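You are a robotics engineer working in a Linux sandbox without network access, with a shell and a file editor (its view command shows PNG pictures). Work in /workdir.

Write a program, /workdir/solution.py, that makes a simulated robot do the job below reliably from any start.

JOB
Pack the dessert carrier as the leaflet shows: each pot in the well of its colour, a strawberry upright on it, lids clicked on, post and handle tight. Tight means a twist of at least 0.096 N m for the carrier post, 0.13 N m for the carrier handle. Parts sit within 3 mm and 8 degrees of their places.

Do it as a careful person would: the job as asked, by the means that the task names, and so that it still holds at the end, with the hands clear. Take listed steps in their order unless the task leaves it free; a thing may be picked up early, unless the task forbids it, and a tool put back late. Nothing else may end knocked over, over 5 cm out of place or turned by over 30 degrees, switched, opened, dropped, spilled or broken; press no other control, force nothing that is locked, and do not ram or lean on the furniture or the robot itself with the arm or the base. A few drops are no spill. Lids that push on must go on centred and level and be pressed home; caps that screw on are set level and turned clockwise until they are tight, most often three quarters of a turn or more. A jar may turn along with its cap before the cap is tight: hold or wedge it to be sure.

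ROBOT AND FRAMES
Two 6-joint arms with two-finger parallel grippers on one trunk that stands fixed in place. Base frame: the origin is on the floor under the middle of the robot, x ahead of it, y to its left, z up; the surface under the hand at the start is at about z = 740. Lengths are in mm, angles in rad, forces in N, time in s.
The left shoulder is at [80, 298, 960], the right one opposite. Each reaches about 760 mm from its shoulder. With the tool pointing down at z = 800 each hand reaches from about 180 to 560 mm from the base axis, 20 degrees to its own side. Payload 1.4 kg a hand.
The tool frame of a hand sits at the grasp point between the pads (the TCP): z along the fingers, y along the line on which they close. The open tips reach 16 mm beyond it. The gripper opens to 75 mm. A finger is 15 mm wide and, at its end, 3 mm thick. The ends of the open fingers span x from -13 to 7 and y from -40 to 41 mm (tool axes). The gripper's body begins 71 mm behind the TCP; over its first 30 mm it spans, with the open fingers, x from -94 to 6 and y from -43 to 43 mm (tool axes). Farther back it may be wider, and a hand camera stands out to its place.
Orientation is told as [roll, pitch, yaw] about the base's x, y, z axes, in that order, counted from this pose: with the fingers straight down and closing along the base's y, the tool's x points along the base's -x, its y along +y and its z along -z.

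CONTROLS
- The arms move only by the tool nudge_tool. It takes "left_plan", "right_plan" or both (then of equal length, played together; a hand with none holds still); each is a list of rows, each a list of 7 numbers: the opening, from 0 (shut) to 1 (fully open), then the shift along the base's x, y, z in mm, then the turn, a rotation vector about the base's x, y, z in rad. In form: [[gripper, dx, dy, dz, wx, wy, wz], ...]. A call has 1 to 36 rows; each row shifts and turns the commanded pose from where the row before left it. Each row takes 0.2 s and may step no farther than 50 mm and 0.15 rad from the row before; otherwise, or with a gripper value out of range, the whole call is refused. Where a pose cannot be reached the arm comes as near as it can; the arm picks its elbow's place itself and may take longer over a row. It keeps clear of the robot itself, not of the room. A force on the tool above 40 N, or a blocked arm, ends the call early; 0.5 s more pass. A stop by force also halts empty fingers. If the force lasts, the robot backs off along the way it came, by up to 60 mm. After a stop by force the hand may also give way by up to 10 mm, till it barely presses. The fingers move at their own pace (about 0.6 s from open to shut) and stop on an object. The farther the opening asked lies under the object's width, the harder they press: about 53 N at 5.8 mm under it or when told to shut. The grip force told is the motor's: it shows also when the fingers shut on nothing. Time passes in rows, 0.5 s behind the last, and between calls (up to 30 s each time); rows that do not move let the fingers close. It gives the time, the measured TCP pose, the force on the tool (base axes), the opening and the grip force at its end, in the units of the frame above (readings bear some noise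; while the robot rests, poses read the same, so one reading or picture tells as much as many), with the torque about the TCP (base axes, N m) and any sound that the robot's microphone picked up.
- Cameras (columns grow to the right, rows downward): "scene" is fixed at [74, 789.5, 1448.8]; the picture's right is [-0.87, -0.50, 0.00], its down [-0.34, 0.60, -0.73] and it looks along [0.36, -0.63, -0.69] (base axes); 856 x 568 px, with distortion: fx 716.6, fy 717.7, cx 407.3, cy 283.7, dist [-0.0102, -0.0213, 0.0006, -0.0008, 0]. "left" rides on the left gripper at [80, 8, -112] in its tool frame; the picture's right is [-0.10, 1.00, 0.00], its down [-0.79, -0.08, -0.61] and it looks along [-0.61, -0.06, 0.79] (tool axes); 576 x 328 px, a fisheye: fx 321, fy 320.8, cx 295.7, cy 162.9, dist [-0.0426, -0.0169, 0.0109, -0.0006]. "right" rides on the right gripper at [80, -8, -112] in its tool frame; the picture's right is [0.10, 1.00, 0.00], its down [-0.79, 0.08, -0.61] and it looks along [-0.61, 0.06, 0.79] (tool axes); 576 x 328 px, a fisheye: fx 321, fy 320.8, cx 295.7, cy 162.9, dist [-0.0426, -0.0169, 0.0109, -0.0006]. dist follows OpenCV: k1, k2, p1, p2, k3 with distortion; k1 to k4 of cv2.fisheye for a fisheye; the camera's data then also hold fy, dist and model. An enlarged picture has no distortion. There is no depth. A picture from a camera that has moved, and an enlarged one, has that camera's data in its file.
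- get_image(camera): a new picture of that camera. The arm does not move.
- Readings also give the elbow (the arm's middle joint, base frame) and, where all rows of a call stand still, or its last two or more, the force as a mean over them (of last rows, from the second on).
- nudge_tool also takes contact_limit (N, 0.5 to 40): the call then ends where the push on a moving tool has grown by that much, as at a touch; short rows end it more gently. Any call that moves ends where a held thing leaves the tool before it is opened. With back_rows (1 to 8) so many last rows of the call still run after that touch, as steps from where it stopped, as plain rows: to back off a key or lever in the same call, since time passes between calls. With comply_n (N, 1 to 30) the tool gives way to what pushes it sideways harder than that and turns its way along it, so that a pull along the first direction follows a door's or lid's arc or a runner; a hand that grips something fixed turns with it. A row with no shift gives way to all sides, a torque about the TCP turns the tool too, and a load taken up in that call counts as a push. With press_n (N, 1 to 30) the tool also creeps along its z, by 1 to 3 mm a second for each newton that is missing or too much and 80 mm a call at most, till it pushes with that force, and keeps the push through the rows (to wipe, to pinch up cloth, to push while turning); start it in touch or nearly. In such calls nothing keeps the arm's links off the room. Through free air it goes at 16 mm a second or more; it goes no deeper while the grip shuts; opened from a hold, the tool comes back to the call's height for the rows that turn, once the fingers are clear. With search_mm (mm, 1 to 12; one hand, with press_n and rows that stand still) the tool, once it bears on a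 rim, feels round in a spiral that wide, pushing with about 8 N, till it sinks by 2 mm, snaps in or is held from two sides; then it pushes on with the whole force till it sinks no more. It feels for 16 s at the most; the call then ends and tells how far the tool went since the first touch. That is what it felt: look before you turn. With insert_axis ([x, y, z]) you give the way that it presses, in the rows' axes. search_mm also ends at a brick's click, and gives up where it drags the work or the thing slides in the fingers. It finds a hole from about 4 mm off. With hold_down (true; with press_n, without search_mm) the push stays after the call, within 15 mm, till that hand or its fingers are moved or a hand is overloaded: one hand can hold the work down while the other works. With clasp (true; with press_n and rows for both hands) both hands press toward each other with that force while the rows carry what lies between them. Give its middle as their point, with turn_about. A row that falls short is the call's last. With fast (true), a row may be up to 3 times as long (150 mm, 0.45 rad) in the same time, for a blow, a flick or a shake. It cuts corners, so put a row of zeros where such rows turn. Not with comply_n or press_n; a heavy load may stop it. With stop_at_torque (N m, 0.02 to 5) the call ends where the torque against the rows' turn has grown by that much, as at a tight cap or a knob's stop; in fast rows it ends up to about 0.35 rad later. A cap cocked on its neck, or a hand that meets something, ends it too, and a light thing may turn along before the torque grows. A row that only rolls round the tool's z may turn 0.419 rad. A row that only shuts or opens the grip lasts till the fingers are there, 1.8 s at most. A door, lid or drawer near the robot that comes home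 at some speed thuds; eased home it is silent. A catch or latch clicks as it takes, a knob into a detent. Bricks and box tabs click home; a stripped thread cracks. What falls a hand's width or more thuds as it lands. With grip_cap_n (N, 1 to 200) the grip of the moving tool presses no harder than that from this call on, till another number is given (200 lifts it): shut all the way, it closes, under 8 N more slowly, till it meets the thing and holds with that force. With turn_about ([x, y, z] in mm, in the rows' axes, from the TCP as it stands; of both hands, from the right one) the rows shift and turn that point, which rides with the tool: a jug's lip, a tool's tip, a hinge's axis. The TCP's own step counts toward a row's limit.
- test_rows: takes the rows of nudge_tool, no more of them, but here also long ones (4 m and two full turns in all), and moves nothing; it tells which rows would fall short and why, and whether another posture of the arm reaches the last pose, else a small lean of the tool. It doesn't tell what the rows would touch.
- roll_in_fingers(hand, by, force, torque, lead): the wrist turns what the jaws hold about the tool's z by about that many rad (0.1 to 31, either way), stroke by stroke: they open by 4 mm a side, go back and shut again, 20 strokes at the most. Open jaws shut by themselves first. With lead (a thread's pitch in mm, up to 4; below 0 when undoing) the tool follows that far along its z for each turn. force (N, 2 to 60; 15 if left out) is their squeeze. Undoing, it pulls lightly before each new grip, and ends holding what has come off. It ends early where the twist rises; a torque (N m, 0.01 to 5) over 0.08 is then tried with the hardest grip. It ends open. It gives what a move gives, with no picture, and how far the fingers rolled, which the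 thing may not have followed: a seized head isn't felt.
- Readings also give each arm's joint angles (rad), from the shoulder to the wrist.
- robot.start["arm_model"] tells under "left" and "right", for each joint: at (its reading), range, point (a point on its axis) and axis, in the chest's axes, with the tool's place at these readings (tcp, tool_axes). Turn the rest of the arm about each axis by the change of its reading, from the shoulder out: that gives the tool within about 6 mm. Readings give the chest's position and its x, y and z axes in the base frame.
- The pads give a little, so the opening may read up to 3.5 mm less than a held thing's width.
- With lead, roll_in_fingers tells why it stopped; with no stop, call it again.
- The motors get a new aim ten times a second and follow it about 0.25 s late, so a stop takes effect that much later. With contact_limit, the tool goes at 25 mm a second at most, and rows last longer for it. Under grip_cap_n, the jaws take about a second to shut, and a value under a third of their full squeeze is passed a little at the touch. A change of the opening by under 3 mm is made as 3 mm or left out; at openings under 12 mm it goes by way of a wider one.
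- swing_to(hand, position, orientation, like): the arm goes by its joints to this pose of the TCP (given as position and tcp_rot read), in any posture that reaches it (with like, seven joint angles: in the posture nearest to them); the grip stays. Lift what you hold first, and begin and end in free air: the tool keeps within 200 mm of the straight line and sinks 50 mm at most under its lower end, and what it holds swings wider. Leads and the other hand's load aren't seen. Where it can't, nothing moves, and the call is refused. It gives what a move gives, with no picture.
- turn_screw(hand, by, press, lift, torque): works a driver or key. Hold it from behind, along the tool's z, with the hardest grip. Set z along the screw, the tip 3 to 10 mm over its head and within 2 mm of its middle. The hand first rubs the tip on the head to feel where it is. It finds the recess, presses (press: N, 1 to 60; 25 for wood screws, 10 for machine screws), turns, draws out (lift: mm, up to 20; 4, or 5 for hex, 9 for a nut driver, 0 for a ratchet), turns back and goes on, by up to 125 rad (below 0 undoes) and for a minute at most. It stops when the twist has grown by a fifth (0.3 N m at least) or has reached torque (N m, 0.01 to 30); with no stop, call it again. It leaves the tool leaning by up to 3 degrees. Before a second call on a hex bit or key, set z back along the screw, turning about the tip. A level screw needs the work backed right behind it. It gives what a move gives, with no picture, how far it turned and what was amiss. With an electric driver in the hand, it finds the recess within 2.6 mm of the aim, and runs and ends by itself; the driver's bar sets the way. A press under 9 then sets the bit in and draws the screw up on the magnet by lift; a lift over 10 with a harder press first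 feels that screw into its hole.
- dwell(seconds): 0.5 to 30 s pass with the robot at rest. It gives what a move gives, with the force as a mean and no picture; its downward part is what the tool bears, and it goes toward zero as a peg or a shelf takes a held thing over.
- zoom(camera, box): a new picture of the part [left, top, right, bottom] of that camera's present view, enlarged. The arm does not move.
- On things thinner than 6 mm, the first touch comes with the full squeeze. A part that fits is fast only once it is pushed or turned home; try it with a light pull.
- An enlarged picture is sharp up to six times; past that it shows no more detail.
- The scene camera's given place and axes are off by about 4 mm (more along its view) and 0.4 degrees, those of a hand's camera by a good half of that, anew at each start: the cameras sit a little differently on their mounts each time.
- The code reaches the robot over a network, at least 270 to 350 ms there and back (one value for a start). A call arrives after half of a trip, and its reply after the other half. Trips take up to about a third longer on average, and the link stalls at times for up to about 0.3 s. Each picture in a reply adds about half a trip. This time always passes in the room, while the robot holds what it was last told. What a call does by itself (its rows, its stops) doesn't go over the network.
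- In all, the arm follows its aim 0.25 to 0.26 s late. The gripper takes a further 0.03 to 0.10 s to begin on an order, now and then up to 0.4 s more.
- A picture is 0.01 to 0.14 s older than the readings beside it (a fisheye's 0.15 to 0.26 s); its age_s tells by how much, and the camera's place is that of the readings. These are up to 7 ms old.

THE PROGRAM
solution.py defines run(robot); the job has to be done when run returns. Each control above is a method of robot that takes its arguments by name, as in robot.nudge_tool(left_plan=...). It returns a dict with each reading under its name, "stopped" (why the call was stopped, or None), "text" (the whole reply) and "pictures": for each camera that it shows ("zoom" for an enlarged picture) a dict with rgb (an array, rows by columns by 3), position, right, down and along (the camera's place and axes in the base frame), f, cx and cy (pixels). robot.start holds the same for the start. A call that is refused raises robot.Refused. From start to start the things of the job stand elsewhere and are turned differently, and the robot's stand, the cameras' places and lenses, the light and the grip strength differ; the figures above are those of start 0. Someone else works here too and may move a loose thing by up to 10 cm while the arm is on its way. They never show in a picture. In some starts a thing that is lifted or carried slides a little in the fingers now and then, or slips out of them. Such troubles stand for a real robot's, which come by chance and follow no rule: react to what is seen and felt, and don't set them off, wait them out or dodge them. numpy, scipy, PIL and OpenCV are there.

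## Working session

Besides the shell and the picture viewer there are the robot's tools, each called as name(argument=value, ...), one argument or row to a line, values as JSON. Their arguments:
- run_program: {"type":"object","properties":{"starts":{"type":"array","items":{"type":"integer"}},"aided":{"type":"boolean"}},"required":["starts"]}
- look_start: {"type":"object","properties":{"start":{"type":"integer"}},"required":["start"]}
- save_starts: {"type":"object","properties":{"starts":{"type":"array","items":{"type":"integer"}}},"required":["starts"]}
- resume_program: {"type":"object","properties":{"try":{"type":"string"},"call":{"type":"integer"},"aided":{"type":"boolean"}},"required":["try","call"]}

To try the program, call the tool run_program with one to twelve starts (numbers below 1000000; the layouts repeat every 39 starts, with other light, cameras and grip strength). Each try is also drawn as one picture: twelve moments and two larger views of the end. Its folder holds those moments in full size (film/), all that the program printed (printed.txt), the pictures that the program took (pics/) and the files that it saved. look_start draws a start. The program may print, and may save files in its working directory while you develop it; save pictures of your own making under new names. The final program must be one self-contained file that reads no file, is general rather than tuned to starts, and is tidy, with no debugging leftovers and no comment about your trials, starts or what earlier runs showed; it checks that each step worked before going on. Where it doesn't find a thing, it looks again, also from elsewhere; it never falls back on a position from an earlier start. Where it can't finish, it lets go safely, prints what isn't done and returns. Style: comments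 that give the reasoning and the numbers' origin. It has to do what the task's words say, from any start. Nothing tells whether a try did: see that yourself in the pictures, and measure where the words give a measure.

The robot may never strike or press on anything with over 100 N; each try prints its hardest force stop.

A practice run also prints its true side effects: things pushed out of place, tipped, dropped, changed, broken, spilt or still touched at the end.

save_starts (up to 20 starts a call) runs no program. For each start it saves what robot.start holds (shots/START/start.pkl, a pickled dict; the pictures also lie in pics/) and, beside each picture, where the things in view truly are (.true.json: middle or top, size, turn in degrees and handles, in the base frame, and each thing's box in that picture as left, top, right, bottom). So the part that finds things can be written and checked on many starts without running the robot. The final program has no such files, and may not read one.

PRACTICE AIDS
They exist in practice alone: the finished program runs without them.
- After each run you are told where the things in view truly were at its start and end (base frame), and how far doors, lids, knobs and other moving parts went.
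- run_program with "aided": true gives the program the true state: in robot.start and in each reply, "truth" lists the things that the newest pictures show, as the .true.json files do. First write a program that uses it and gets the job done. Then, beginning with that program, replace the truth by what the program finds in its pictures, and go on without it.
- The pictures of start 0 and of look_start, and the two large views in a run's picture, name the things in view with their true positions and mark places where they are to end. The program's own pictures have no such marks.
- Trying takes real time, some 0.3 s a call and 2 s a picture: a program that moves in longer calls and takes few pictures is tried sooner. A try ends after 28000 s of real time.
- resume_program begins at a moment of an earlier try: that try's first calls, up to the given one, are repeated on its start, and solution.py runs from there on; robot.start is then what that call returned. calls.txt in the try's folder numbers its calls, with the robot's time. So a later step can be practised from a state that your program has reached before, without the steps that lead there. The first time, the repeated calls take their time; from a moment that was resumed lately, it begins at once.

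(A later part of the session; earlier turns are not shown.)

```bash
cd /workdir && cat src/c_arm.py src/d_things.py
```

```text
# ---------------------------------------------------------------------- arms

# Link lengths as robot.start["arm_model"] gives them, with all joints at zero.
SHOULDER_OUT, UPPER_ARM, FOREARM, ELBOW_KINK, WRIST = 20.0, 264.0, 252.24, 0.2402, 74.0
TCP_FROM_WRIST = np.array([44.0, 0.0, 166.3])
JOINTS = [0, 1, 3, 4, 5, 6]  # of the seven readings; the third is fixed
YAW, SHOULDER, ELBOW, PITCH, SWING, ROLL = range(6)
STIFFNESS = np.array([80.0, 80.0, 80.0, 10.0, 10.0, 10.0])  # N m/rad, from the sag under a known load
OPEN = 75.0

# The true hand is not where it is read. Its error is modelled by joint offsets, joint sag per N m
# and a shift and tilt of the arm's foot; these are their expected sizes.
ERROR_SPREAD = np.array([0.04] * 6 + [0.004, 0.004, 0.012, 0.012] + [3.0] * 3 + [0.012] * 3)

# Friction leaves a joint behind its command by (1, load, way, way * |load|) times these, in rad.
LAG_GUESS = 1e-3 * np.array([[0, 0, 6, 0], [0, 0, 10, 1.6], [2, 0, 11, 0], [0, 0, 10, 0], [0, 0, 10, 0], [0, 0, 9, 0]])
LAG_SPREAD = 1e-3 * np.array([[1, 1, 2, 1], [4, 0.6, 4, 0.5], [4, 0.6, 4, 0.5], [3, 3, 4, 3], [3, 3, 4, 3], [2, 1, 4, 1]])


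class Trouble(Exception):
    """A step did not work."""


def turns(axis, angles):
    return Rotation.from_rotvec(np.outer(np.ravel(angles), np.eye(3)[axis])).as_matrix().reshape(*np.shape(angles), 3, 3)


def finger(width, side):
    """The corners of a finger's tip, middle and root sections (x from, x to, thickness, z), from its silhouette."""
    sections = ((-4.6, 6.9, 2.9, 15.7), (-26, 6.5, 7.8, -10.5), (-46, 7, 22, -45), (-62, 7, 26, -50), (-66, 7, 26, -66))
    return np.array([[(x, side * (width / 2 + y), z) for x in (back, front) for y in (0.15, thick)]
                     for back, front, thick, z in sections])


def hand_screens(width):
    """What the hand hides from its own camera."""
    pieces = [Body(np.vstack(finger(width, side)[k:k + n]), ("black", "grey"), count=40)
              for side in (1, -1) for k, n in ((0, 2), (1, 2), (2, 3))]
    return pieces + [Body(rounded_box((51, 56, 20), 1, (-42, 0, -81)), None)]


class Arm:
    """One arm: its kinematics, its calibration and moves that make up for joint friction."""

    def __init__(self, robot, name):
        self.robot, self.name, self.side = robot, name, 1 if name == "right" else -1
        model = robot.start["arm_model"][name]
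        self.limits = np.array(model["range"])[JOINTS] + [0.04, -0.04]
        self.limits[ELBOW, 0] = 0.55  # short of the straight arm, where small steps need great joint moves
        self.root = np.array([*model["point"][0][:2], robot.start["chest position"][2]])
        self.errors, self.sightings = np.zeros(len(ERROR_SPREAD)), []
        self.lags, self.lag_model = [[] for _ in JOINTS], LAG_GUESS.copy()
        self.read(robot.start)
        self.command, self.way, self.bias = self.q.copy(), np.zeros(6), np.zeros(6)
        self.opening, self.table, self.held, self.parked = min(self.width, OPEN), None, None, False
        self.mount = inv(self.forward(self.q)) @ camera_pose(robot.start["pictures"][name])

    # -- kinematics

    def forward(self, q):
        """The tool's pose for joint angles, as the robot reckons it."""
        q = np.moveaxis(np.asarray(q, float), -1, 0)
        upper, fore, pitch = q[1], q[1] + q[2] - ELBOW_KINK, q[1] + q[2] + q[3]
        out = SHOULDER_OUT + UPPER_ARM * np.sin(upper) + FOREARM * np.sin(fore) + WRIST * np.sin(pitch)
        up = UPPER_ARM * np.cos(upper) + FOREARM * np.cos(fore) + WRIST * np.cos(pitch)
        yaw = self.side * q[0]
        frame = np.zeros((*np.shape(out), 4, 4))
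        frame[..., :3, :3] = (turns(2, yaw) @ turns(1, pitch) @ turns(0, self.side * (q[4] - np.pi / 2))
                              @ turns(2, self.side * q[5]))
        wrist = self.root + np.stack([out * np.cos(yaw), out * np.sin(yaw), up], -1)
        frame[..., :3, 3], frame[..., 3, 3] = wrist + frame[..., :3, :3] @ TCP_FROM_WRIST, 1
        return frame

    def wrist_angles(self, yaw, axes):
        local = turns(2, -yaw) @ axes
        return (np.arctan2(-local[..., 0, 2], -local[..., 2, 2]) + np.pi,
                np.pi / 2 - self.side * np.arcsin(local[..., 1, 2].clip(-1, 1)),
                self.side * np.arctan2(local[..., 1, 0], local[..., 1, 1]))

    def backward(self, frame):
        x, y, z = np.moveaxis(frame[..., :3, 3] - frame[..., :3, :3] @ TCP_FROM_WRIST - self.root, -1, 0)
        yaw = np.arctan2(y, x)
        pitch, swing, roll = self.wrist_angles(yaw, frame[..., :3, :3])
        out, up = np.hypot(x, y) - SHOULDER_OUT - WRIST * np.sin(pitch), z - WRIST * np.cos(pitch)
        bend = np.arccos(np.clip((out ** 2 + up ** 2 - UPPER_ARM ** 2 - FOREARM ** 2) / (2 * UPPER_ARM * FOREARM), -1, 1))
        upper = np.arctan2(out, up) - np.arctan2(FOREARM * np.sin(bend), UPPER_ARM + FOREARM * np.cos(bend))
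        return np.stack([self.side * yaw, upper, bend + ELBOW_KINK, pitch - upper - bend - ELBOW_KINK, swing, roll], -1)

    @staticmethod
    def loads(q):
        """Rough gravity torques (N m) on the joints, for links of about a kilogram each."""
        q = np.moveaxis(np.asarray(q, float), -1, 0)
        pitch = q[1] + q[2] + q[3]
        hand = np.sin(pitch) * (1.0 + 0.6 * np.sin(q[4]))
        elbow = 5.2 * np.sin(q[1] + q[2] - ELBOW_KINK) + hand
        return np.stack([0 * hand, 8.5 * np.sin(q[1]) + elbow, elbow, hand, 0.6 * np.cos(pitch) * np.cos(q[4]), 0 * hand], -1)

    def bends(self, q, errors):
        return errors[:6] + self.loads(q) * np.r_[0, errors[6:10], 0]

    def foot(self, errors):
        return nudged(pose(self.root), errors[10:]) @ pose(-self.root)

    def tool(self, q=None, errors=None):
        """Where the tool truly is."""
        q, errors = self.q if q is None else q, self.errors if errors is None else errors
        return self.foot(errors) @ self.forward(q + self.bends(q, errors))

    def solve(self, frame):
        """The joint readings at which the tool truly is at frame."""
        true = self.backward(inv(self.foot(self.errors)) @ frame)
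        return true - self.bends(true - self.bends(true, self.errors), self.errors)

    def room(self, q):
        """How far the joints are from their limits; negative where a pose is out of reach."""
        return np.minimum(q - self.limits[:, 0], self.limits[:, 1] - q).min(-1)

    def slopes(self, q, point=(0, 0, 0), model=None):
        """Shift of a point of the tool, and the tool's turn, per rad of each joint."""
        frames = (model or self.tool)(q + 1e-5 * np.vstack([np.zeros(6), np.eye(6)])) @ pose(point)
        return np.stack([gap(frame, frames[0]) for frame in frames[1:]], 1) / 1e-5

    # -- readings and rows

    def read(self, reply):
        """Blend the joint readings (good to 0.8 mrad) with the tool's (0.2 mm, 0.5 mrad)."""
        q = np.array(reply[self.name + "_joint angles"])[JOINTS]
        frame = pose(reply[self.name + "_position"],
                     Rotation.from_euler("xyz", reply[self.name + "_tcp_rot"]).as_matrix() @ DOWN_AXES)
        weight = np.array([4e-3] * 3 + [1.6] * 3)
        slopes = self.slopes(q, model=self.forward) * weight[:, None]
        self.q = q + np.linalg.solve(slopes.T @ slopes + np.eye(6), slopes.T @ (gap(frame, self.forward(q)) * weight))
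        self.width, self.squeeze = reply[self.name + "_width"], reply[self.name + "_gripper_force"]
        self.force = np.array(reply.get(self.name + "_mean force", reply[self.name + "_force"]))
        self.torque = np.array(reply[self.name + "_torque"])
        self.reply = reply

    def send(self, commands, still=2, **options):
        """Command a series of joint angles, one to a row; False if the robot stopped early."""
        rows, last = [], self.forward(self.command)
        for frame in self.forward(commands):
            step = gap(frame, last)
            parts = int(max(norm(step[:3]) / 49.5, norm(step[3:]) / 0.149)) + 1
            rows += [step / parts] * parts
            last = frame
        rows = [[self.opening / OPEN, *map(float, row)] for row in rows + [np.zeros(6)] * still]
        for first in range(0, len(rows), 36):
            self.read(self.robot.nudge_tool(**{self.name + "_plan": rows[first:first + 36]}, **options))
            if self.reply["stopped"]:
                self.resync()
                return False
        self.command = np.array(commands[-1])
        return True

    def resync(self):
        """After a stop the robot's commanded pose is unknown: give it a known one, where the arm is."""
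        reply = self.reply
        self.command, self.way, self.bias = self.q.copy(), np.zeros(6), np.zeros(6)
        frame = self.forward(self.q)
        angles = Rotation.from_matrix(frame[:3, :3] @ DOWN_AXES).as_euler("xyz")
        try:
            self.read(self.robot.swing_to(hand=self.name, position=frame[:3, 3].tolist(), orientation=angles.tolist(),
                                          like=list(reply[self.name + "_joint angles"])))
        except self.robot.Refused:
            pass
        self.reply = reply

    # -- friction

    def lag_terms(self, q, way):
        load = self.loads(q)
        return np.stack([np.ones(6), load, way, way * abs(load)], -1)

    def lag(self, q, way):
        return (self.lag_terms(q, way) * self.lag_model).sum(1)

    def learn_lag(self, moved):
        """Refit the friction of the joints that have just slid to rest in free air."""
        terms = self.lag_terms(self.q, self.way)
        for k in np.flatnonzero(moved):
            lag = self.command[k] - self.q[k]
            if abs(lag - terms[k] @ self.lag_model[k]) < 0.025:
                self.lags[k] = self.lags[k][-40:] + [np.r_[terms[k] * LAG_SPREAD[k], lag - terms[k] @ LAG_GUESS[k]]]
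                data = np.array(self.lags[k]) / 0.003
                change = np.linalg.solve(data[:, :4].T @ data[:, :4] + np.eye(4), data[:, :4].T @ data[:, 4])
                self.lag_model[k] = LAG_GUESS[k] + change * LAG_SPREAD[k]

    def follow(self, path, free=True, extra=0.0, **options):
        """Go through joint angles, each joint's command leading it by its friction, plus `extra`."""
        commands, reached, slid, bias = [], self.q.copy(), np.zeros(6), self.bias
        for q, more in zip(path, np.broadcast_to(extra, np.shape(path))):
            moves = abs(q - reached) > 5e-4
            way = np.where(moves, np.sign(q - reached), self.way)
            slid = np.where(way == self.way, slid, 0) + abs(q - reached) * moves
            # A joint that goes on the way it came keeps, for a while, the lag that it was seen to have.
            bias = np.where(way == self.way, bias, 0) * np.exp(-abs(q - reached) / 0.3)
            self.way, reached = way, np.where(moves, q, reached)
            # A joint that is to stay is commanded to the middle of its friction, where it sticks best.
            commands.append(reached + self.lag(reached, way * (slid > 0)) + bias * (slid > 0) + more)
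        before = self.q
        done = self.send(np.array(commands), **options)
        self.bias = bias * done
        if done and free:
            self.learn_lag(slid > 0.012)
            seen = (self.command - self.q - self.lag(self.q, self.way)).clip(-0.02, 0.02)
            # Half of a slid joint's lag beyond the model is chance; that of a stuck joint is all real.
            stuck = abs(self.q - before) < 0.0015
            self.bias = np.where(slid > 0, np.where(stuck, np.where(seen * self.way > 0, seen, bias), (seen + bias) / 2), bias)
        return done

    def glide(self, *legs, speed=46.0, **options):
        """Follow lines of joint angles at up to `speed` mm a row, easing in and out of each."""
        steps = [self.q]
        for leg in legs:
            path = np.vstack([steps[-1], leg])
            frames = self.forward(path)
            turn = Rotation.from_matrix(frames[1:, :3, :3] @ frames[:-1, :3, :3].transpose(0, 2, 1)).magnitude()
            rows = np.r_[0, np.cumsum(np.maximum(norm(np.diff(frames[:, :3, 3], axis=0)) / speed, turn / 0.135) + 1e-9)]
            count = np.arange(int(rows[-1]) + 3 if rows[-1] > 0.01 else 1)
            marks = np.cumsum(np.minimum(np.minimum((count + 1) / 2, (len(count) - count) ** 1.5 / 6), 1))
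            steps += list(np.stack([np.interp(marks * rows[-1] / marks[-1], rows, angle) for angle in path.T], 1))
        return self.follow(np.array(steps[1:]), **options)

    # -- moves

    def line(self, start, end):
        """Joint angles along a straight line between two poses of the tool."""
        step = gap(end, start)
        shares = np.linspace(0, 1, int(max(norm(step[:3]) / 8, norm(step[3:]) / 0.05)) + 2)[1:]
        return self.solve(np.array([nudged(start, share * step) for share in shares]))

    def sweep(self, start, end):
        """Joint angles from one posture to another, with the hand kept level in between."""
        shares = np.linspace(0, 1, int(abs(end - start).max() / 0.04) + 2)[1:, None]
        path = start + shares * (end - start)
        axes = self.forward(path)[:, :3, :3]
        up = np.einsum("nij,nj->ni", axes, (1 - shares) * self.forward(start)[2, :3] + shares * axes[-1, 2])
        axes = Rotation.from_rotvec(np.cross(up / norm(up)[:, None], UP)).as_matrix() @ axes
        pitch, swing, roll = self.wrist_angles(self.side * path[:, YAW], axes)
        path[:, PITCH:] = np.c_[pitch - path[:, SHOULDER] - path[:, ELBOW], swing, roll]
        return path.clip(*(self.limits + [-0.03, 0.03]).T)

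    def above(self, frame, height):
        """The pose raised to a height, and drawn in or pushed out until it is within reach."""
        if height <= frame[2, 3]:
            return frame
        out = (frame[:3, 3] - self.root) * [1, 1, 0]
        shifts = [UP * (height - frame[2, 3]) * rise + out / norm(out) * reach
                  for rise in (1, 0.7, 0.4) for reach in sorted(range(-160, 100, 10), key=abs)]
        frames = np.array([shifted(frame, shift) for shift in shifts] + [frame])
        return frames[np.argmax(np.r_[self.room(self.solve(frames))[:-1] > 0, True])]

    def nearest(self, target, point=(0, 0, 0), tilt=0.02, height=0.3):
        """Joint angles that bring a point of the tool to its place at the target pose, moving few joints.

        The wrist's joints stop more exactly than the great ones, so they do the work as long as the
        tool's attitude stays within `tilt` and the point's height within `height`.
        """
        goal, weight = target @ pose(point), np.array([1, 1, 0.3 / height, 5, 5, 5])
        for joints in ([PITCH, SWING], [PITCH, SWING, ROLL], [SHOULDER, PITCH, SWING], [SHOULDER, PITCH, SWING, ROLL],
                       [YAW, SHOULDER, PITCH, SWING, ROLL], [SHOULDER, ELBOW, PITCH, SWING, ROLL]):
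            q = self.q.copy()
            for _ in range(3):
                miss = gap(goal, self.tool(q) @ pose(point))
                q[joints] += np.linalg.lstsq(self.slopes(q, point)[:, joints] * weight[:, None], miss * weight, rcond=None)[0]
            miss = gap(goal, self.tool(q) @ pose(point))
< truncated lines 267-276 >
...if left == 0 or (norm(miss[:2]) < within and abs(miss[2]) < height + 0.5 and norm(miss[3:5]) < 1.3 * tilt
                             and abs(miss[5]) < 0.06):
                return miss
            self.glide([self.nearest(target, point, tilt, height)], speed=8)

    def dipped(self, point, height):
        """The joint angles at which the shoulder alone has brought a point of the tool to a height."""
        q = self.q.copy()
        for _ in range(3):
            q[SHOULDER] += (height - apply(self.tool(q), point)[2]) / self.slopes(q, point)[2, SHOULDER]
        return q

    def aim(self, point, goal, within):
        """Steer with the wrist until the shoulder alone will bring a point of the tool down onto a goal.

        Every joint that slides stops a millimetre or so off, so the last move is left to a single one.
        """
        for left in range(6, -1, -1):
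            low = self.dipped(point, goal[2])
            miss, slopes = (goal - apply(self.tool(low), point))[:2], self.slopes(low, point)
            say("aim", miss)  # DEV
            if norm(miss) < within * (1.5 if left < 3 else 1) or not left:
                return
            wrist = slopes[:, [PITCH, SWING]]
            step = np.linalg.solve((wrist - np.outer(slopes[:, SHOULDER], wrist[2] / slopes[2, SHOULDER]))[:2], miss)
            q = self.q.copy()
            q[[PITCH, SWING]] += step * (abs(step) > 0.35 * abs(step).max())
            self.follow([q])

    def dip(self, point, height, force=0.0):
        """Bring a point of the tool to a height with the shoulder alone, or press with a force short of it."""
        q = self.dipped(point, height)
        path = np.linspace(self.q, q, 4)[1:]
        return self.follow(path, not force, np.outer([0, 0.5, 1], self.push(q, force, point)))

    def sunk(self, point, goal):
        """Joint angles that take a point of the tool down to a goal; the wrist steers, so no great joint turns back."""
        q = self.q.copy()
        for _ in range(3):
            miss, slopes = goal - apply(self.tool(q), point), self.slopes(q, point)
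            q += np.linalg.solve(slopes, [0, 0, miss[2], 0, 0, 0]) * [0, 1, 1, 1, 0, 0]
            q[[PITCH, SWING]] += np.linalg.solve(slopes[:2, [PITCH, SWING]], miss[:2])
        return q

    def push(self, q, force, point):
        """What to add to a command so that a point of the tool presses down with a force."""
        return -self.slopes(q, point)[2] / 1000 * force / STIFFNESS

    def grip(self, opening, force=200.0):
        """Move the fingers, pressing with no more than `force`."""
        self.opening = float(np.clip(opening, 0, OPEN))
        self.send([self.command], still=0, grip_cap_n=force)
        for _ in range(6):
            before = self.width
            if abs(self.width - self.opening) < 2:
                break
            self.send([self.command], still=0)
            if abs(self.width - before) < 0.5 and self.squeeze > 0.3 * min(force, 10):
                break

    def rest(self):
        """Take the friction's lead out of the command, so that nothing pulls on what the hand touches."""
        return self.follow([self.q], free=False, still=0)

    # -- the camera

    def look(self):
        picture = self.robot.get_image(camera=self.name)["pictures"][self.name]
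        view = View(picture, self.tool() @ self.mount)
        view.arm, view.q, view.opening = self, self.q.copy(), self.width
        self.mask(view)
        self.table = view.classify(self.table).table
        return view

    def mask(self, view):
        view.hidden[:] = 0
        for body in hand_screens(view.opening):
            outline = view.pixels(apply(inv(self.mount), body.outline(self.mount[:3, 3])[0]))
            cv2.fillPoly(view.hidden, [np.rint(outline).astype(np.int32)], 1)
        view.hidden = cv2.dilate(view.hidden, np.ones((7, 7), np.uint8))

    def calibrate_mount(self, views):
        """Find where the camera sits on the hand from the outline of the open fingers."""
        screens = hand_screens(OPEN)
        edges, rest = [screens[k] for k in (0, 1, 3, 4)], Body(rounded_box((60, 80, 25), 1, (-50, 0, -67)), None)
        for view in views:
            view.hidden[:] = 0
        fit = Fit(lambda x: [(view, inv(nudged(self.mount, x)), edges, edges + [rest]) for view in views],
                  np.zeros(6), [2.5] * 3 + [0.003] * 3, (12, 6, 3, 2))
        if fit.support > 0.5:
            self.mount = nudged(self.mount, fit.x)
        for view in views:
            self.mask(view)


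def camera_pose(picture):
    return pose(picture["position"],
                Rotation.from_matrix(np.array([picture["right"], picture["down"], picture["along"]]).T).as_matrix())


# -------------------------------------------------------------------- things

GRID_STEP = 4.0
GRID = np.stack(np.meshgrid(np.arange(100, 860, GRID_STEP), np.arange(-800, 800, GRID_STEP), indexing="ij"), -1)


@functools.lru_cache(20)
def grid_pixels(view, camera, height):
    eye = np.frombuffer(camera).reshape(4, 4)[:3, 3]
    uv = view.project(np.dstack([GRID, np.full(GRID.shape[:2], TABLE + height)])).astype(np.float32)
    near = norm(GRID - eye[:2]) < 1.9 * (eye[2] - TABLE - height)  # not at a grazing angle
    return uv, (view.visible(uv) & near).astype(np.float32)


def ground(view, names, height):
    """The share of some colours over the grid, taken to lie at a height above the table, and where it is in view."""
    uv, seen = grid_pixels(view, view.frame.tobytes(), height)
    return view.share(names, uv) * seen, seen


def largest_patch(mask):
    _, labels, stats, _ = cv2.connectedComponentsWithStats(mask.astype(np.uint8))
    return mask & (labels == 1 + np.argmax(np.r_[stats[1:, cv2.CC_STAT_AREA], 0]))


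def average(image, kernel):
    return cv2.filter2D(image, -1, kernel, borderType=cv2.BORDER_CONSTANT)


def around(reach):
    steps = np.arange(-int(reach / GRID_STEP), int(reach / GRID_STEP) + 1) * GRID_STEP
    return np.stack(np.meshgrid(steps, steps, indexing="ij"), -1)


def ring(inner, outer):
    return lambda at: (norm(at) >= inner) & (norm(at) <= outer)


def patch(half_x, half_y, x=0, y=0):
    return lambda at: (abs(at - (x, y)) <= (half_x, half_y)).all(-1)


def border(half_x, half_y, width):
    return lambda at: patch(half_x + width, half_y + width)(at) & ~patch(half_x, half_y)(at)


class Kind:
    """A kind of thing. Its frame is in the middle of its underside, z up as it stands when packed.

    bodies give its outline and solids what it hides. marks are (height, region, colours, weight):
    the weighted shares of colours in regions of level planes add up to about 1 where it stands.
    """

    def __init__(self, name, number, radius, height, bodies, marks, solids=None, period=None, rests=np.eye(4), stacked=False):
        self.name, self.number, self.radius, self.height = name, number, radius, height
        self.bodies, self.marks, self.period, self.rests, self.kernels = bodies, marks, period, rests, None
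        self.solids = solids or [Body(lathe([(radius, 0), (radius, height)]))]
        self.own_screens = bodies if stacked else []

    def spot(self, view, least=0.5):
        """The places in a view that match the marks, best first."""
        cells = np.argwhere(ground(view, self.marks[0][2], self.marks[0][0])[0] > 0.5)
        if len(cells) < 5:
            return []
        area = around(1.45 * self.radius + 28)
        crop = tuple(slice(max(low - len(area), 0), high + len(area)) for low, high in zip(cells.min(0), cells.max(0)))
        maps = [[one[crop] for one in ground(view, names, height)] for height, _, names, _ in self.marks]
        yaws = np.linspace(0, self.period, int(self.period * self.radius / 12), endpoint=False) if self.period else [0.0]
        if self.kernels is None:
            self.kernels = np.array([[region(area @ rot(yaw * UP)[:2, :2]) for _, region, _, _ in self.marks]
                                     for yaw in yaws], np.float32)
            self.kernels /= self.kernels.sum((2, 3), keepdims=True)
        # A first, rough score over all yaws at once picks the places worth a closer look.
        rough, grid, found = self.score(maps, self.kernels.mean(0)), GRID[crop], []
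        for _ in range(self.number + 1):
            cell = np.array(np.unravel_index(rough.argmax(), rough.shape))
            if rough[tuple(cell)] < (0.1 if self.period else least):
                break
            rough[norm(grid - grid[tuple(cell)]) < max(1.5 * self.radius, 30)] = 0
            slack = int(self.radius / 3 / GRID_STEP) if self.period else 0
            window, near = (tuple(slice(max(c - reach, 0), c + reach + 1) for c in cell)
                            for reach in (len(area) // 2 + slack, slack))
            scores, part = np.zeros((len(yaws), *rough.shape), np.float32), [(a[window], b[window]) for a, b in maps]
            for score, kernels in zip(scores, self.kernels):
                score[window] = self.score(part, kernels)
            scores = scores[(slice(None), *near)]
            k, row, column = np.unravel_index(scores.argmax(), scores.shape)
            if scores.max() > least:
                found.append((float(scores.max()), upright(*grid[near][row, column], yaw=yaws[k]) @ self.rests))
        return sorted(found, key=lambda one: -one[0])

    def score(self, maps, kernels):
        return sum(mark[3] * average(share, kernel) / np.maximum(average(seen, kernel), 0.6)
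                   for (share, seen), mark, kernel in zip(maps, self.marks, kernels))


# Sizes in mm, measured in close pictures.
PLATE_HALF, PLATE_TOP, RING_TOP, STUD_TOP = 95.0, 16.0, 28.3, 28.0
WELLS = np.array([(47.35, 47.35, PLATE_TOP), (-47.35, 47.35, PLATE_TOP), (-47.35, -47.35, PLATE_TOP), (47.35, -47.35, PLATE_TOP)])
FLUFF_TOP, POST_SHOULDER, BOARD_TOP, MAT_TOP, PEG_OFFSET = 51.5, 93.0, 8.0, 6.0, 75.0
STEM, BAR_MIDDLE = 26.5, 35.2

RING_COLOURS = FLAVOURS + ("floor",)
WOOD, METAL, GLOOM = ("wood", "yellow"), ("white", "grey", "black", "brown"), ("black", "grey")
RINGS = [Body(lathe([(32.95, 0), (32.95, 11.7), (32.35, 12.3)], well), RING_COLOURS, ("white",), 48) for well in WELLS]
HOLES = [Hole(lathe([(27.8, 0), (27.8, 9.4), (30.8, 12.3)], well), ("white",), RING_COLOURS, 36) for well in WELLS]
PLATE = Body(rounded_box((PLATE_HALF, PLATE_HALF, 8), 3.4, (0, 0, 8)), ("white",), ("table",), 80)


def on_rings(at):
    return abs(norm(abs(at) - WELLS[0, :2]) - 30) < 5


BASE = Kind("base", 1, 95, RING_TOP, [PLATE] + RINGS + HOLES,
            [(20, on_rings, RING_COLOURS, 0.7), (20, lambda at: patch(92, 92)(at) & ~on_rings(at), ("white",), 0.6),
             (20, lambda at: patch(92, 92)(at) & ~on_rings(at), RING_COLOURS + ("table", "wood"), -0.6),
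             (20, border(100, 100, 10), ("white",), -0.3)], [PLATE] + RINGS, np.pi / 2)
POTS = {colour: Kind(colour + " pot", 1, 27, 60, [Body(lathe([(24.9, FLUFF_TOP)]), (colour,), faint=True)],
                     [(50, ring(0, 23), (colour,), 0.85), (28, ring(0, 20), (colour,), 0.3),
                      (50, ring(29, 40), (colour,), -0.5), (0, ring(50, 55), (colour,), -0.7)])
        for colour in FLAVOURS}
PACK = Kind("cool pack", 1, 27, 68,
            [Body(lathe([(24, 0), (27.1, 3), (27.1, 65.2), (24, 68.3)]), ("blue",), count=70),
             Hole(lathe([(9.7, 68.3)]), None, ("blue",), 24, faint=True)],
            [(66, ring(12, 25), ("blue",), 0.6), (4, ring(0, 24), ("blue",), 0.5), (66, ring(30, 40), ("blue",), -0.4)])
BERRY = Kind("strawberry", 4, 14, 30,
             [Body(lathe([(6, 0), (12, 4.5), (13.6, 10.5), (12.3, 17.6), (7.9, 24.5), (2, 30)]), ("red",), count=40)],
             [(14, ring(0, 11), ("red",), 1.0), (14, ring(22, 32), ("red", "pink", "white"), -1.0)])
LID = Kind("lid", 4, 30.5, 38,
           [Body(lathe([(31, 0), (31, 8), (30, 9)]), ("white",)), Hole(lathe([(28.4, 0), (23.8, 7.7)]), None, ("white",), 36)],
           [(7, ring(24, 30), ("white",), 1.2), (7, ring(0, 18), ("white",), -0.6), (7, ring(35, 42), ("white",), -0.6)],
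           [Body(lathe([(30.5, 0), (30.5, 9)])), Body(lathe([(25, 9), (24, 30), (12, 38)]))])
DISC = Kind("keeper disc", 1, 82, 18,
            [Body(lathe([(82.4, 0), (82.4, 3.5)]), WOOD, count=90), Body(lathe([(16, 17.5)]), WOOD, count=30, faint=True),
             Hole(lathe([(4.3, 17.5)]), None, WOOD, 12, faint=True)],
            [(4, ring(50, 80), WOOD, 1.0), (4, ring(86, 104), WOOD, -1.5)],
            [Body(lathe([(82, 0), (82, 4)])), Body(lathe([(16, 4), (16, 18)]))])
POST = Kind("post", 1, 9, 121,
            [Body(lathe([(3.7, 100), (3.7, 120), (3, 121)]), METAL, count=30, faint=True),
             Body(lathe([(7.6, 0), (9, 1.5), (9, 91.5), (7.6, POST_SHOULDER)]), count=60)],
            [(8, ring(10, 22), ("green",), 0.55), (124, ring(0, 4), METAL, 0.25), (113, ring(0, 4), METAL, 0.25),
             (101, ring(0, 8), METAL, 0.35), (116, ring(17, 22), METAL, -0.5)],
            [Body(lathe([(9, 0), (9, POST_SHOULDER)])), Body(lathe([(4, POST_SHOULDER), (4, 121)]))],
            rests=pose((0, 0, BOARD_TOP)), stacked=True)
HANDLE_BODIES = [Body(rounded_box((36.3, 10.1, 8.8), 6, (0, 0, BAR_MIDDLE)), GLOOM),
                 Body(lathe([(10.9, 0), (10.9, STEM)]), GLOOM, count=36)]
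HANDLE = Kind("handle", 1, 36, 44, HANDLE_BODIES,
              [(40, patch(33, 7), GLOOM, 1.0), (40, border(42, 26, 10), GLOOM, -0.7)], HANDLE_BODIES, np.pi, stacked=True)
# A lying handle's frame is under the middle of its bar; its thicker stem tips it by 3 degrees.
HANDLE_LYING = pose((0, -35, 11), rot([-np.radians(93), 0, 0]))
LAID_BODIES = [Body(apply(HANDLE_LYING, body.points), GLOOM, count=body.count) for body in HANDLE_BODIES]
LAID_HANDLE = Kind("handle", 1, 36, 22, LAID_BODIES,
                   [(11, patch(33, 7, 0, 10), GLOOM, 0.7), (11, patch(8, 10, 0, -12), GLOOM, 0.4),
                    (11, border(44, 30, 10), GLOOM, -0.9),
                    (11, lambda at: patch(9, 9, 28, -18)(at) | patch(9, 9, -28, -18)(at), GLOOM, -0.3)],
                   LAID_BODIES, 2 * np.pi, pose((0, 11, 0)), stacked=True)
KINDS = [POST, PACK, *POTS.values(), BERRY, LID, DISC, LAID_HANDLE]

# What makes a sighting: the least score of the marks, and share and number of outline points found.
PROOF = {**dict.fromkeys(KINDS, (0.6, 0.45, 14)), **dict.fromkeys(POTS.values(), (0.72, 0.6, 20)),
         POST: (0.9, 0.52, 24), HANDLE: (0.6, 0.6, 30), LAID_HANDLE: (0.6, 0.65, 30)}


def placed(bodies, frame):
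    return [Body(apply(frame, body.points)) for body in bodies]


def locate(view, kind, frame, spread, reaches=(10, 5, 3, 2), screens=()):
    """Fit a thing's outline to a view, from a guess of its pose; screens are bodies, in the room, that may hide it."""
    screens = placed(screens, inv(frame)) + kind.own_screens
    to_camera = inv(view.frame)
    fit = Fit(lambda x: [(view, to_camera @ nudged(frame, x), kind.bodies, screens)], np.zeros(6), spread, reaches)
    fit.frame = nudged(frame, fit.x)
    return fit
```

```bash
cd /workdir && sed -n 262,280p src/c_arm.py; cat src/e_world.py
```

```text
            q = self.q.copy()
            for _ in range(3):
                miss = gap(goal, self.tool(q) @ pose(point))
                q[joints] += np.linalg.lstsq(self.slopes(q, point)[:, joints] * weight[:, None], miss * weight, rcond=None)[0]
            miss = gap(goal, self.tool(q) @ pose(point))
            if (norm(miss[:2]) < 0.3 and abs(miss[2]) < height and norm(miss[3:5]) < tilt and abs(miss[5]) < 0.04
                    and self.room(q) > -0.03):
                return q
        return self.solve(target)

    def settle(self, target, point=(0, 0, 0), within=0.8, tilt=0.02, height=2.5, tries=4):
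        """Correct the pose until the point is within so many mm of its place; gives the remaining miss."""
        for left in range(tries, -1, -1):
            miss = gap(target @ pose(point), self.tool() @ pose(point))
            if left == 0 or (norm(miss[:2]) < within and abs(miss[2]) < height + 0.5 and norm(miss[3:5]) < 1.3 * tilt
                             and abs(miss[5]) < 0.06):
                return miss
            self.glide([self.nearest(target, point, tilt, height)], speed=8)

# --------------------------------------------------------------- calibration

def calibrate(arms, base):
    """Fit both arms' error models to all the sightings of the base; gives its pose."""
    size = len(ERROR_SPREAD)
    data = [[np.array(column) for column in zip(*arm.sightings)] for arm in arms]

    def residuals(x):
        place, out = upright(*x[-3:-1], yaw=x[-1]), [x[:-3]]
        for k, arm in enumerate(arms):
            if arm.sightings:
                q, in_camera, whiten = data[k]
                seen = arm.tool(q, x[k * size:(k + 1) * size] * ERROR_SPREAD) @ arm.mount @ in_camera
                miss = np.c_[(seen - place)[:, :3, 3], rotvec(seen[:, :3, :3] @ place[:3, :3].T)]
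                out.append(np.einsum("nij,nj->ni", whiten, miss).ravel())
        return np.concatenate(out)

    first = np.r_[np.ravel([arm.errors / ERROR_SPREAD for arm in arms]), base[:2, 3], yaw_of(base)]
    x = least_squares(residuals, first, loss="soft_l1", f_scale=2.0, x_scale="jac", max_nfev=15).x
    for k, arm in enumerate(arms):
        arm.errors = x[k * size:(k + 1) * size] * ERROR_SPREAD
    return upright(*x[-3:-1], yaw=x[-1])


def note_sighting(view, frame, cover):
    """Keep a sighting of the base; joint play adds about 0.8 mm and 3 mrad to the fit's own doubt."""
    whiten = np.linalg.inv(np.linalg.cholesky(cover + np.diag([0.8, 0.8, 0.6, 0.003, 0.003, 0.003]) ** 2))
    view.arm.sightings.append((view.q, inv(view.frame) @ frame, whiten))


# ----------------------------------------------------------------- obstacles

# The plate on which the robot's arms stand, 150 mm over the table.
ROBOT_PLATE = Body(rounded_box((115, 418, 75), 1, (56, 0, 815)))


def column(body):
    """An upright prism, with a rounded rectangle for its ground plan, that holds the body."""
    flat = body.points[:, :2].astype(np.float32)
    centre, size, degrees = cv2.minAreaRect(flat)
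    spare = size[0] * size[1] - cv2.contourArea(cv2.convexHull(flat))
    corner = min(np.sqrt(max(spare, 0) / (4 - np.pi)), min(size) / 2)
    return np.array(centre), rot(np.radians(degrees) * UP)[:2, :2], np.array(size) / 2 - corner, corner, body.points[:, 2].max()


def beside(points, column):
    """How far points (x, y) lie outside a column's ground plan."""
    centre, axes, half, corner, _ = column
    local = abs((points - centre) @ axes) - half
    return norm(np.maximum(local, 0)) + np.minimum(local.max(-1), 0) - corner


def clearance(frames, points, columns, enough=30.0):
    """For each pose of the tool: how near its points come to the columns, or to the table."""
    points = points @ np.swapaxes(frames[..., :3, :3], -1, -2) + frames[..., None, :3, 3]
    x, y, z = np.moveaxis(points, -1, 0)
    least = np.minimum(3 * (z - TABLE), enough)  # flat tops are known better than the places of things
    for one in columns:
        reach = norm(one[2]) + one[3] + enough
        near = (z < one[4] + enough) & (abs(x - one[0][0]) < reach) & (abs(y - one[0][1]) < reach)
        if near.any():
            side, over = beside(points[near, :2], one), (z[near] - one[4]) * (3 if one[4] < TABLE + 10 else 1)
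            least[near] = np.minimum(least[near], np.where(np.minimum(side, over) > 0, np.hypot(side, over), np.maximum(side, over)))
    return least.min(-1)


def box_points(low, high, step):
    grid = np.stack(np.meshgrid(*(np.linspace(a, b, int((b - a) / step) + 2) for a, b in zip(low, high))), -1).reshape(-1, 3)
    return grid[((grid == low) | (grid == high)).any(1)]


def hand_points(opening):
    """Points on the fingers, the gripper's body, the wrist, and the camera with its bracket."""
    fingers = [a + share * (b - a) for side in (1, -1) for a, b in itertools.pairwise(finger(opening, side))
               for share in np.linspace(0, 1, int((a[0, 2] - b[0, 2]) / 9) + 1, endpoint=False)]
    fingers = np.array(fingers)
    return np.vstack([fingers.reshape(-1, 3), (fingers[:, :2] + fingers[:, 2:]).reshape(-1, 3) / 2,
                      box_points((-94, -45, -105), (8, 45, -66), 18), box_points((-84, -40, -200), (-4, 40, -130), 45),
                      box_points((8, -14, -112), (58, 14, -92), 20), box_points((56, -30, -136), (104, 30, -88), 17)])


# ----------------------------------------------------------------- the world

class Thing:
    """A thing on the table, as far as the pictures bear it out, or in a hand, or packed."""

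    def __init__(self, kind, frame, doubt):
        self.kind, self.frame, self.doubt, self.trust, self.view = kind, frame, doubt, 0.0, None
        self.grip, self.hold = None, None  # while it is held: how, and its pose in the tool's frame
        self.seat = None  # its pose in the base's frame, once it is packed

    def solids(self):
        return placed(self.kind.solids, self.frame)

    def middle(self):
        return apply(self.frame, UP * self.kind.height / 2)


class World:
    """Where everything is."""

    def __init__(self, robot):
        self.robot, self.arms = robot, [Arm(robot, name) for name in ("left", "right")]
        self.base, self.kinds = None, list(KINDS)
        self.sighted, self.packed = [], []
        self.bare, self.green = np.zeros((2, *GRID.shape[:2]), np.float32)  # where table and board have been seen

    def wanted(self, kind):
        """How many things of a kind should be lying on the table."""
        taken = self.packed + [arm.held for arm in self.arms if arm.held]
        return kind.number - sum(thing.kind.name == kind.name for thing in taken)

    def loose(self, *kinds):
        """The best attested things on the table."""
        return [thing for kind in kinds or self.kinds for thing in
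                sorted((one for one in self.sighted if one.kind is kind), key=lambda one: -one.trust)[:self.wanted(kind)]]

    def solids(self, without=()):
        things = self.loose() + self.packed + ([self.base] if self.base else [])
        return [body for thing in things if thing not in without for body in thing.solids()]

    def columns(self, without=()):
        return [column(body) for body in self.solids(without) + self.board() + [ROBOT_PLATE]]

    def screens(self, view, point, reach, without=()):
        """The solids that may hide something within reach of a point."""
        eye, found = view.frame[:3, 3], []
        held = view.arm.held
        solids = self.solids(without) + ([] if held in (None, *without) else placed(held.kind.solids, view.arm.tool(view.q) @ held.hold))
        for body in solids:
            middle = body.points.mean(0)
            share = (middle - eye) @ (point - eye) / norm(point - eye) ** 2
            if 0 < share < 1 and norm(eye + share * (point - eye) - middle) < reach + norm(body.points - middle).max():
                found.append(body)
        return found

    def move_base(self, frame):
        self.base.frame = frame
        for thing in self.packed:
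            thing.frame = frame @ thing.seat

    def note_bare(self, view):
        self.bare = np.maximum(self.bare, ground(view, ("table",), 0)[0])
        self.green = np.maximum(self.green, ground(view, ("green",), BOARD_TOP)[0])

    def board(self):
        """The green board that the post comes on, and its two pegs; nothing if it has not been seen."""
        cells = GRID[largest_patch(cv2.erode(self.green, np.ones((3, 3))) > 0.5)]
        if len(cells) < 250:
            return []
        centre, axes, half = column(Body(np.c_[cells, cells[:, 0]]))[:3]
        along = axes[:, half.argmax()]
        frame = upright(*centre, yaw=np.arctan2(along[1], along[0]))
        return placed([Body(rounded_box((100, 35, 4), 1, (0, 0, 4)))]
                      + [Body(lathe([(5, 8), (5, 22)], (x, 0, 0))) for x in (-PEG_OFFSET, PEG_OFFSET)], frame)

    def table_top(self):
        """The bare table on the grid, without stray patches of its colour."""
        _, labels, stats, _ = cv2.connectedComponentsWithStats((self.bare > 0.5).astype(np.uint8))
        return (labels > 0) & (stats[labels, cv2.CC_STAT_AREA] > 0.1 * (labels > 0).sum())

    def observe(self, view):
        """Bring the map of loose things up to date with a view."""
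        self.note_bare(view)
        eye, plate = view.frame[:3, 3], column(self.base.solids()[0])
        table = GRID[self.table_top()].astype(np.float32)
        for kind in filter(self.wanted, self.kinds):
            for score, frame in kind.spot(view, PROOF[kind][0]):
                if not within(table, frame[None, :2, 3])[0] or (kind in POTS.values() and beside(frame[:2, 3], plate) < 10):
                    continue
                known = [one for one in self.sighted if one.kind is kind and norm(one.frame[:2, 3] - frame[:2, 3]) < 26 + 0.3 * kind.radius]
                frame = self.supported(view, kind, frame)
                screens = self.screens(view, apply(frame, UP * kind.height / 2), kind.radius, known)
                fit = locate(view, kind, frame, [6, 6, 1.5, 0.005, 0.005, 0.1 if kind.period else 1e-6], (6, 4, 2.5), screens)
                if fit.support > PROOF[kind][1] and fit.count >= PROOF[kind][2]:
                    ray = fit.frame[:3, 3] - eye
                    doubt = 0.01 * norm(ray) ** 2 / abs(ray[2]) * np.sqrt(sum(body.count for body in kind.bodies) / fit.count)
                    self.merge(known[0] if known else None, Thing(kind, fit.frame, doubt), view)
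            for thing in [one for one in self.sighted if one.kind is kind and one.view is not view]:
                middle = thing.middle()
                rim = middle + lathe([(kind.radius + 10, 0)])[::9]
                if (norm(middle - eye) < 480 and view.visible(view.project(rim)).all()
                        and not any(body.covers(eye, rim).any() for body in self.screens(view, middle, kind.radius, [thing]))):
                    thing.trust -= 1.5
                    if thing.trust <= 0:
                        self.sighted.remove(thing)

    def merge(self, known, seen, view):
        if known is None:
            known = seen
            self.sighted.append(seen)
        else:
            step = gap(seen.frame, known.frame)
            if seen.kind.period:
                step[5] = wrap(step[5], seen.kind.period)
            # The nearer picture counts for much more, since its errors are not independent of the others'.
            share = known.doubt ** 4 / (known.doubt ** 4 + seen.doubt ** 4)
            known.frame, known.doubt = nudged(known.frame, share * step), min(known.doubt, seen.doubt)
        known.trust, known.view, known.latest = min(known.trust + 1, 2.5), view, seen.frame

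    def supported(self, view, kind, frame):
        """A spotted thing's pose, drawn up the line of sight if it turns out to rest on the slate or the board."""
        ray = view.frame[:3, 3] - frame[:3, 3]
        if kind is BERRY:
            higher = shifted(frame, ray * MAT_TOP / ray[2])
            uv = view.project(higher[:3, 3] + lathe([(18, 0)]))
            dark, table = (view.share(names, uv).mean() for names in (GLOOM, ("table",)))
            return higher if dark > table else frame
        if kind is LAID_HANDLE:
            higher = shifted(frame, ray * BOARD_TOP / ray[2])
            weight = apply(higher, (0, -7, 0))[:2]
            return higher if any(beside(weight, column(body)) < 3 for body in self.board()) else frame
        return frame
```

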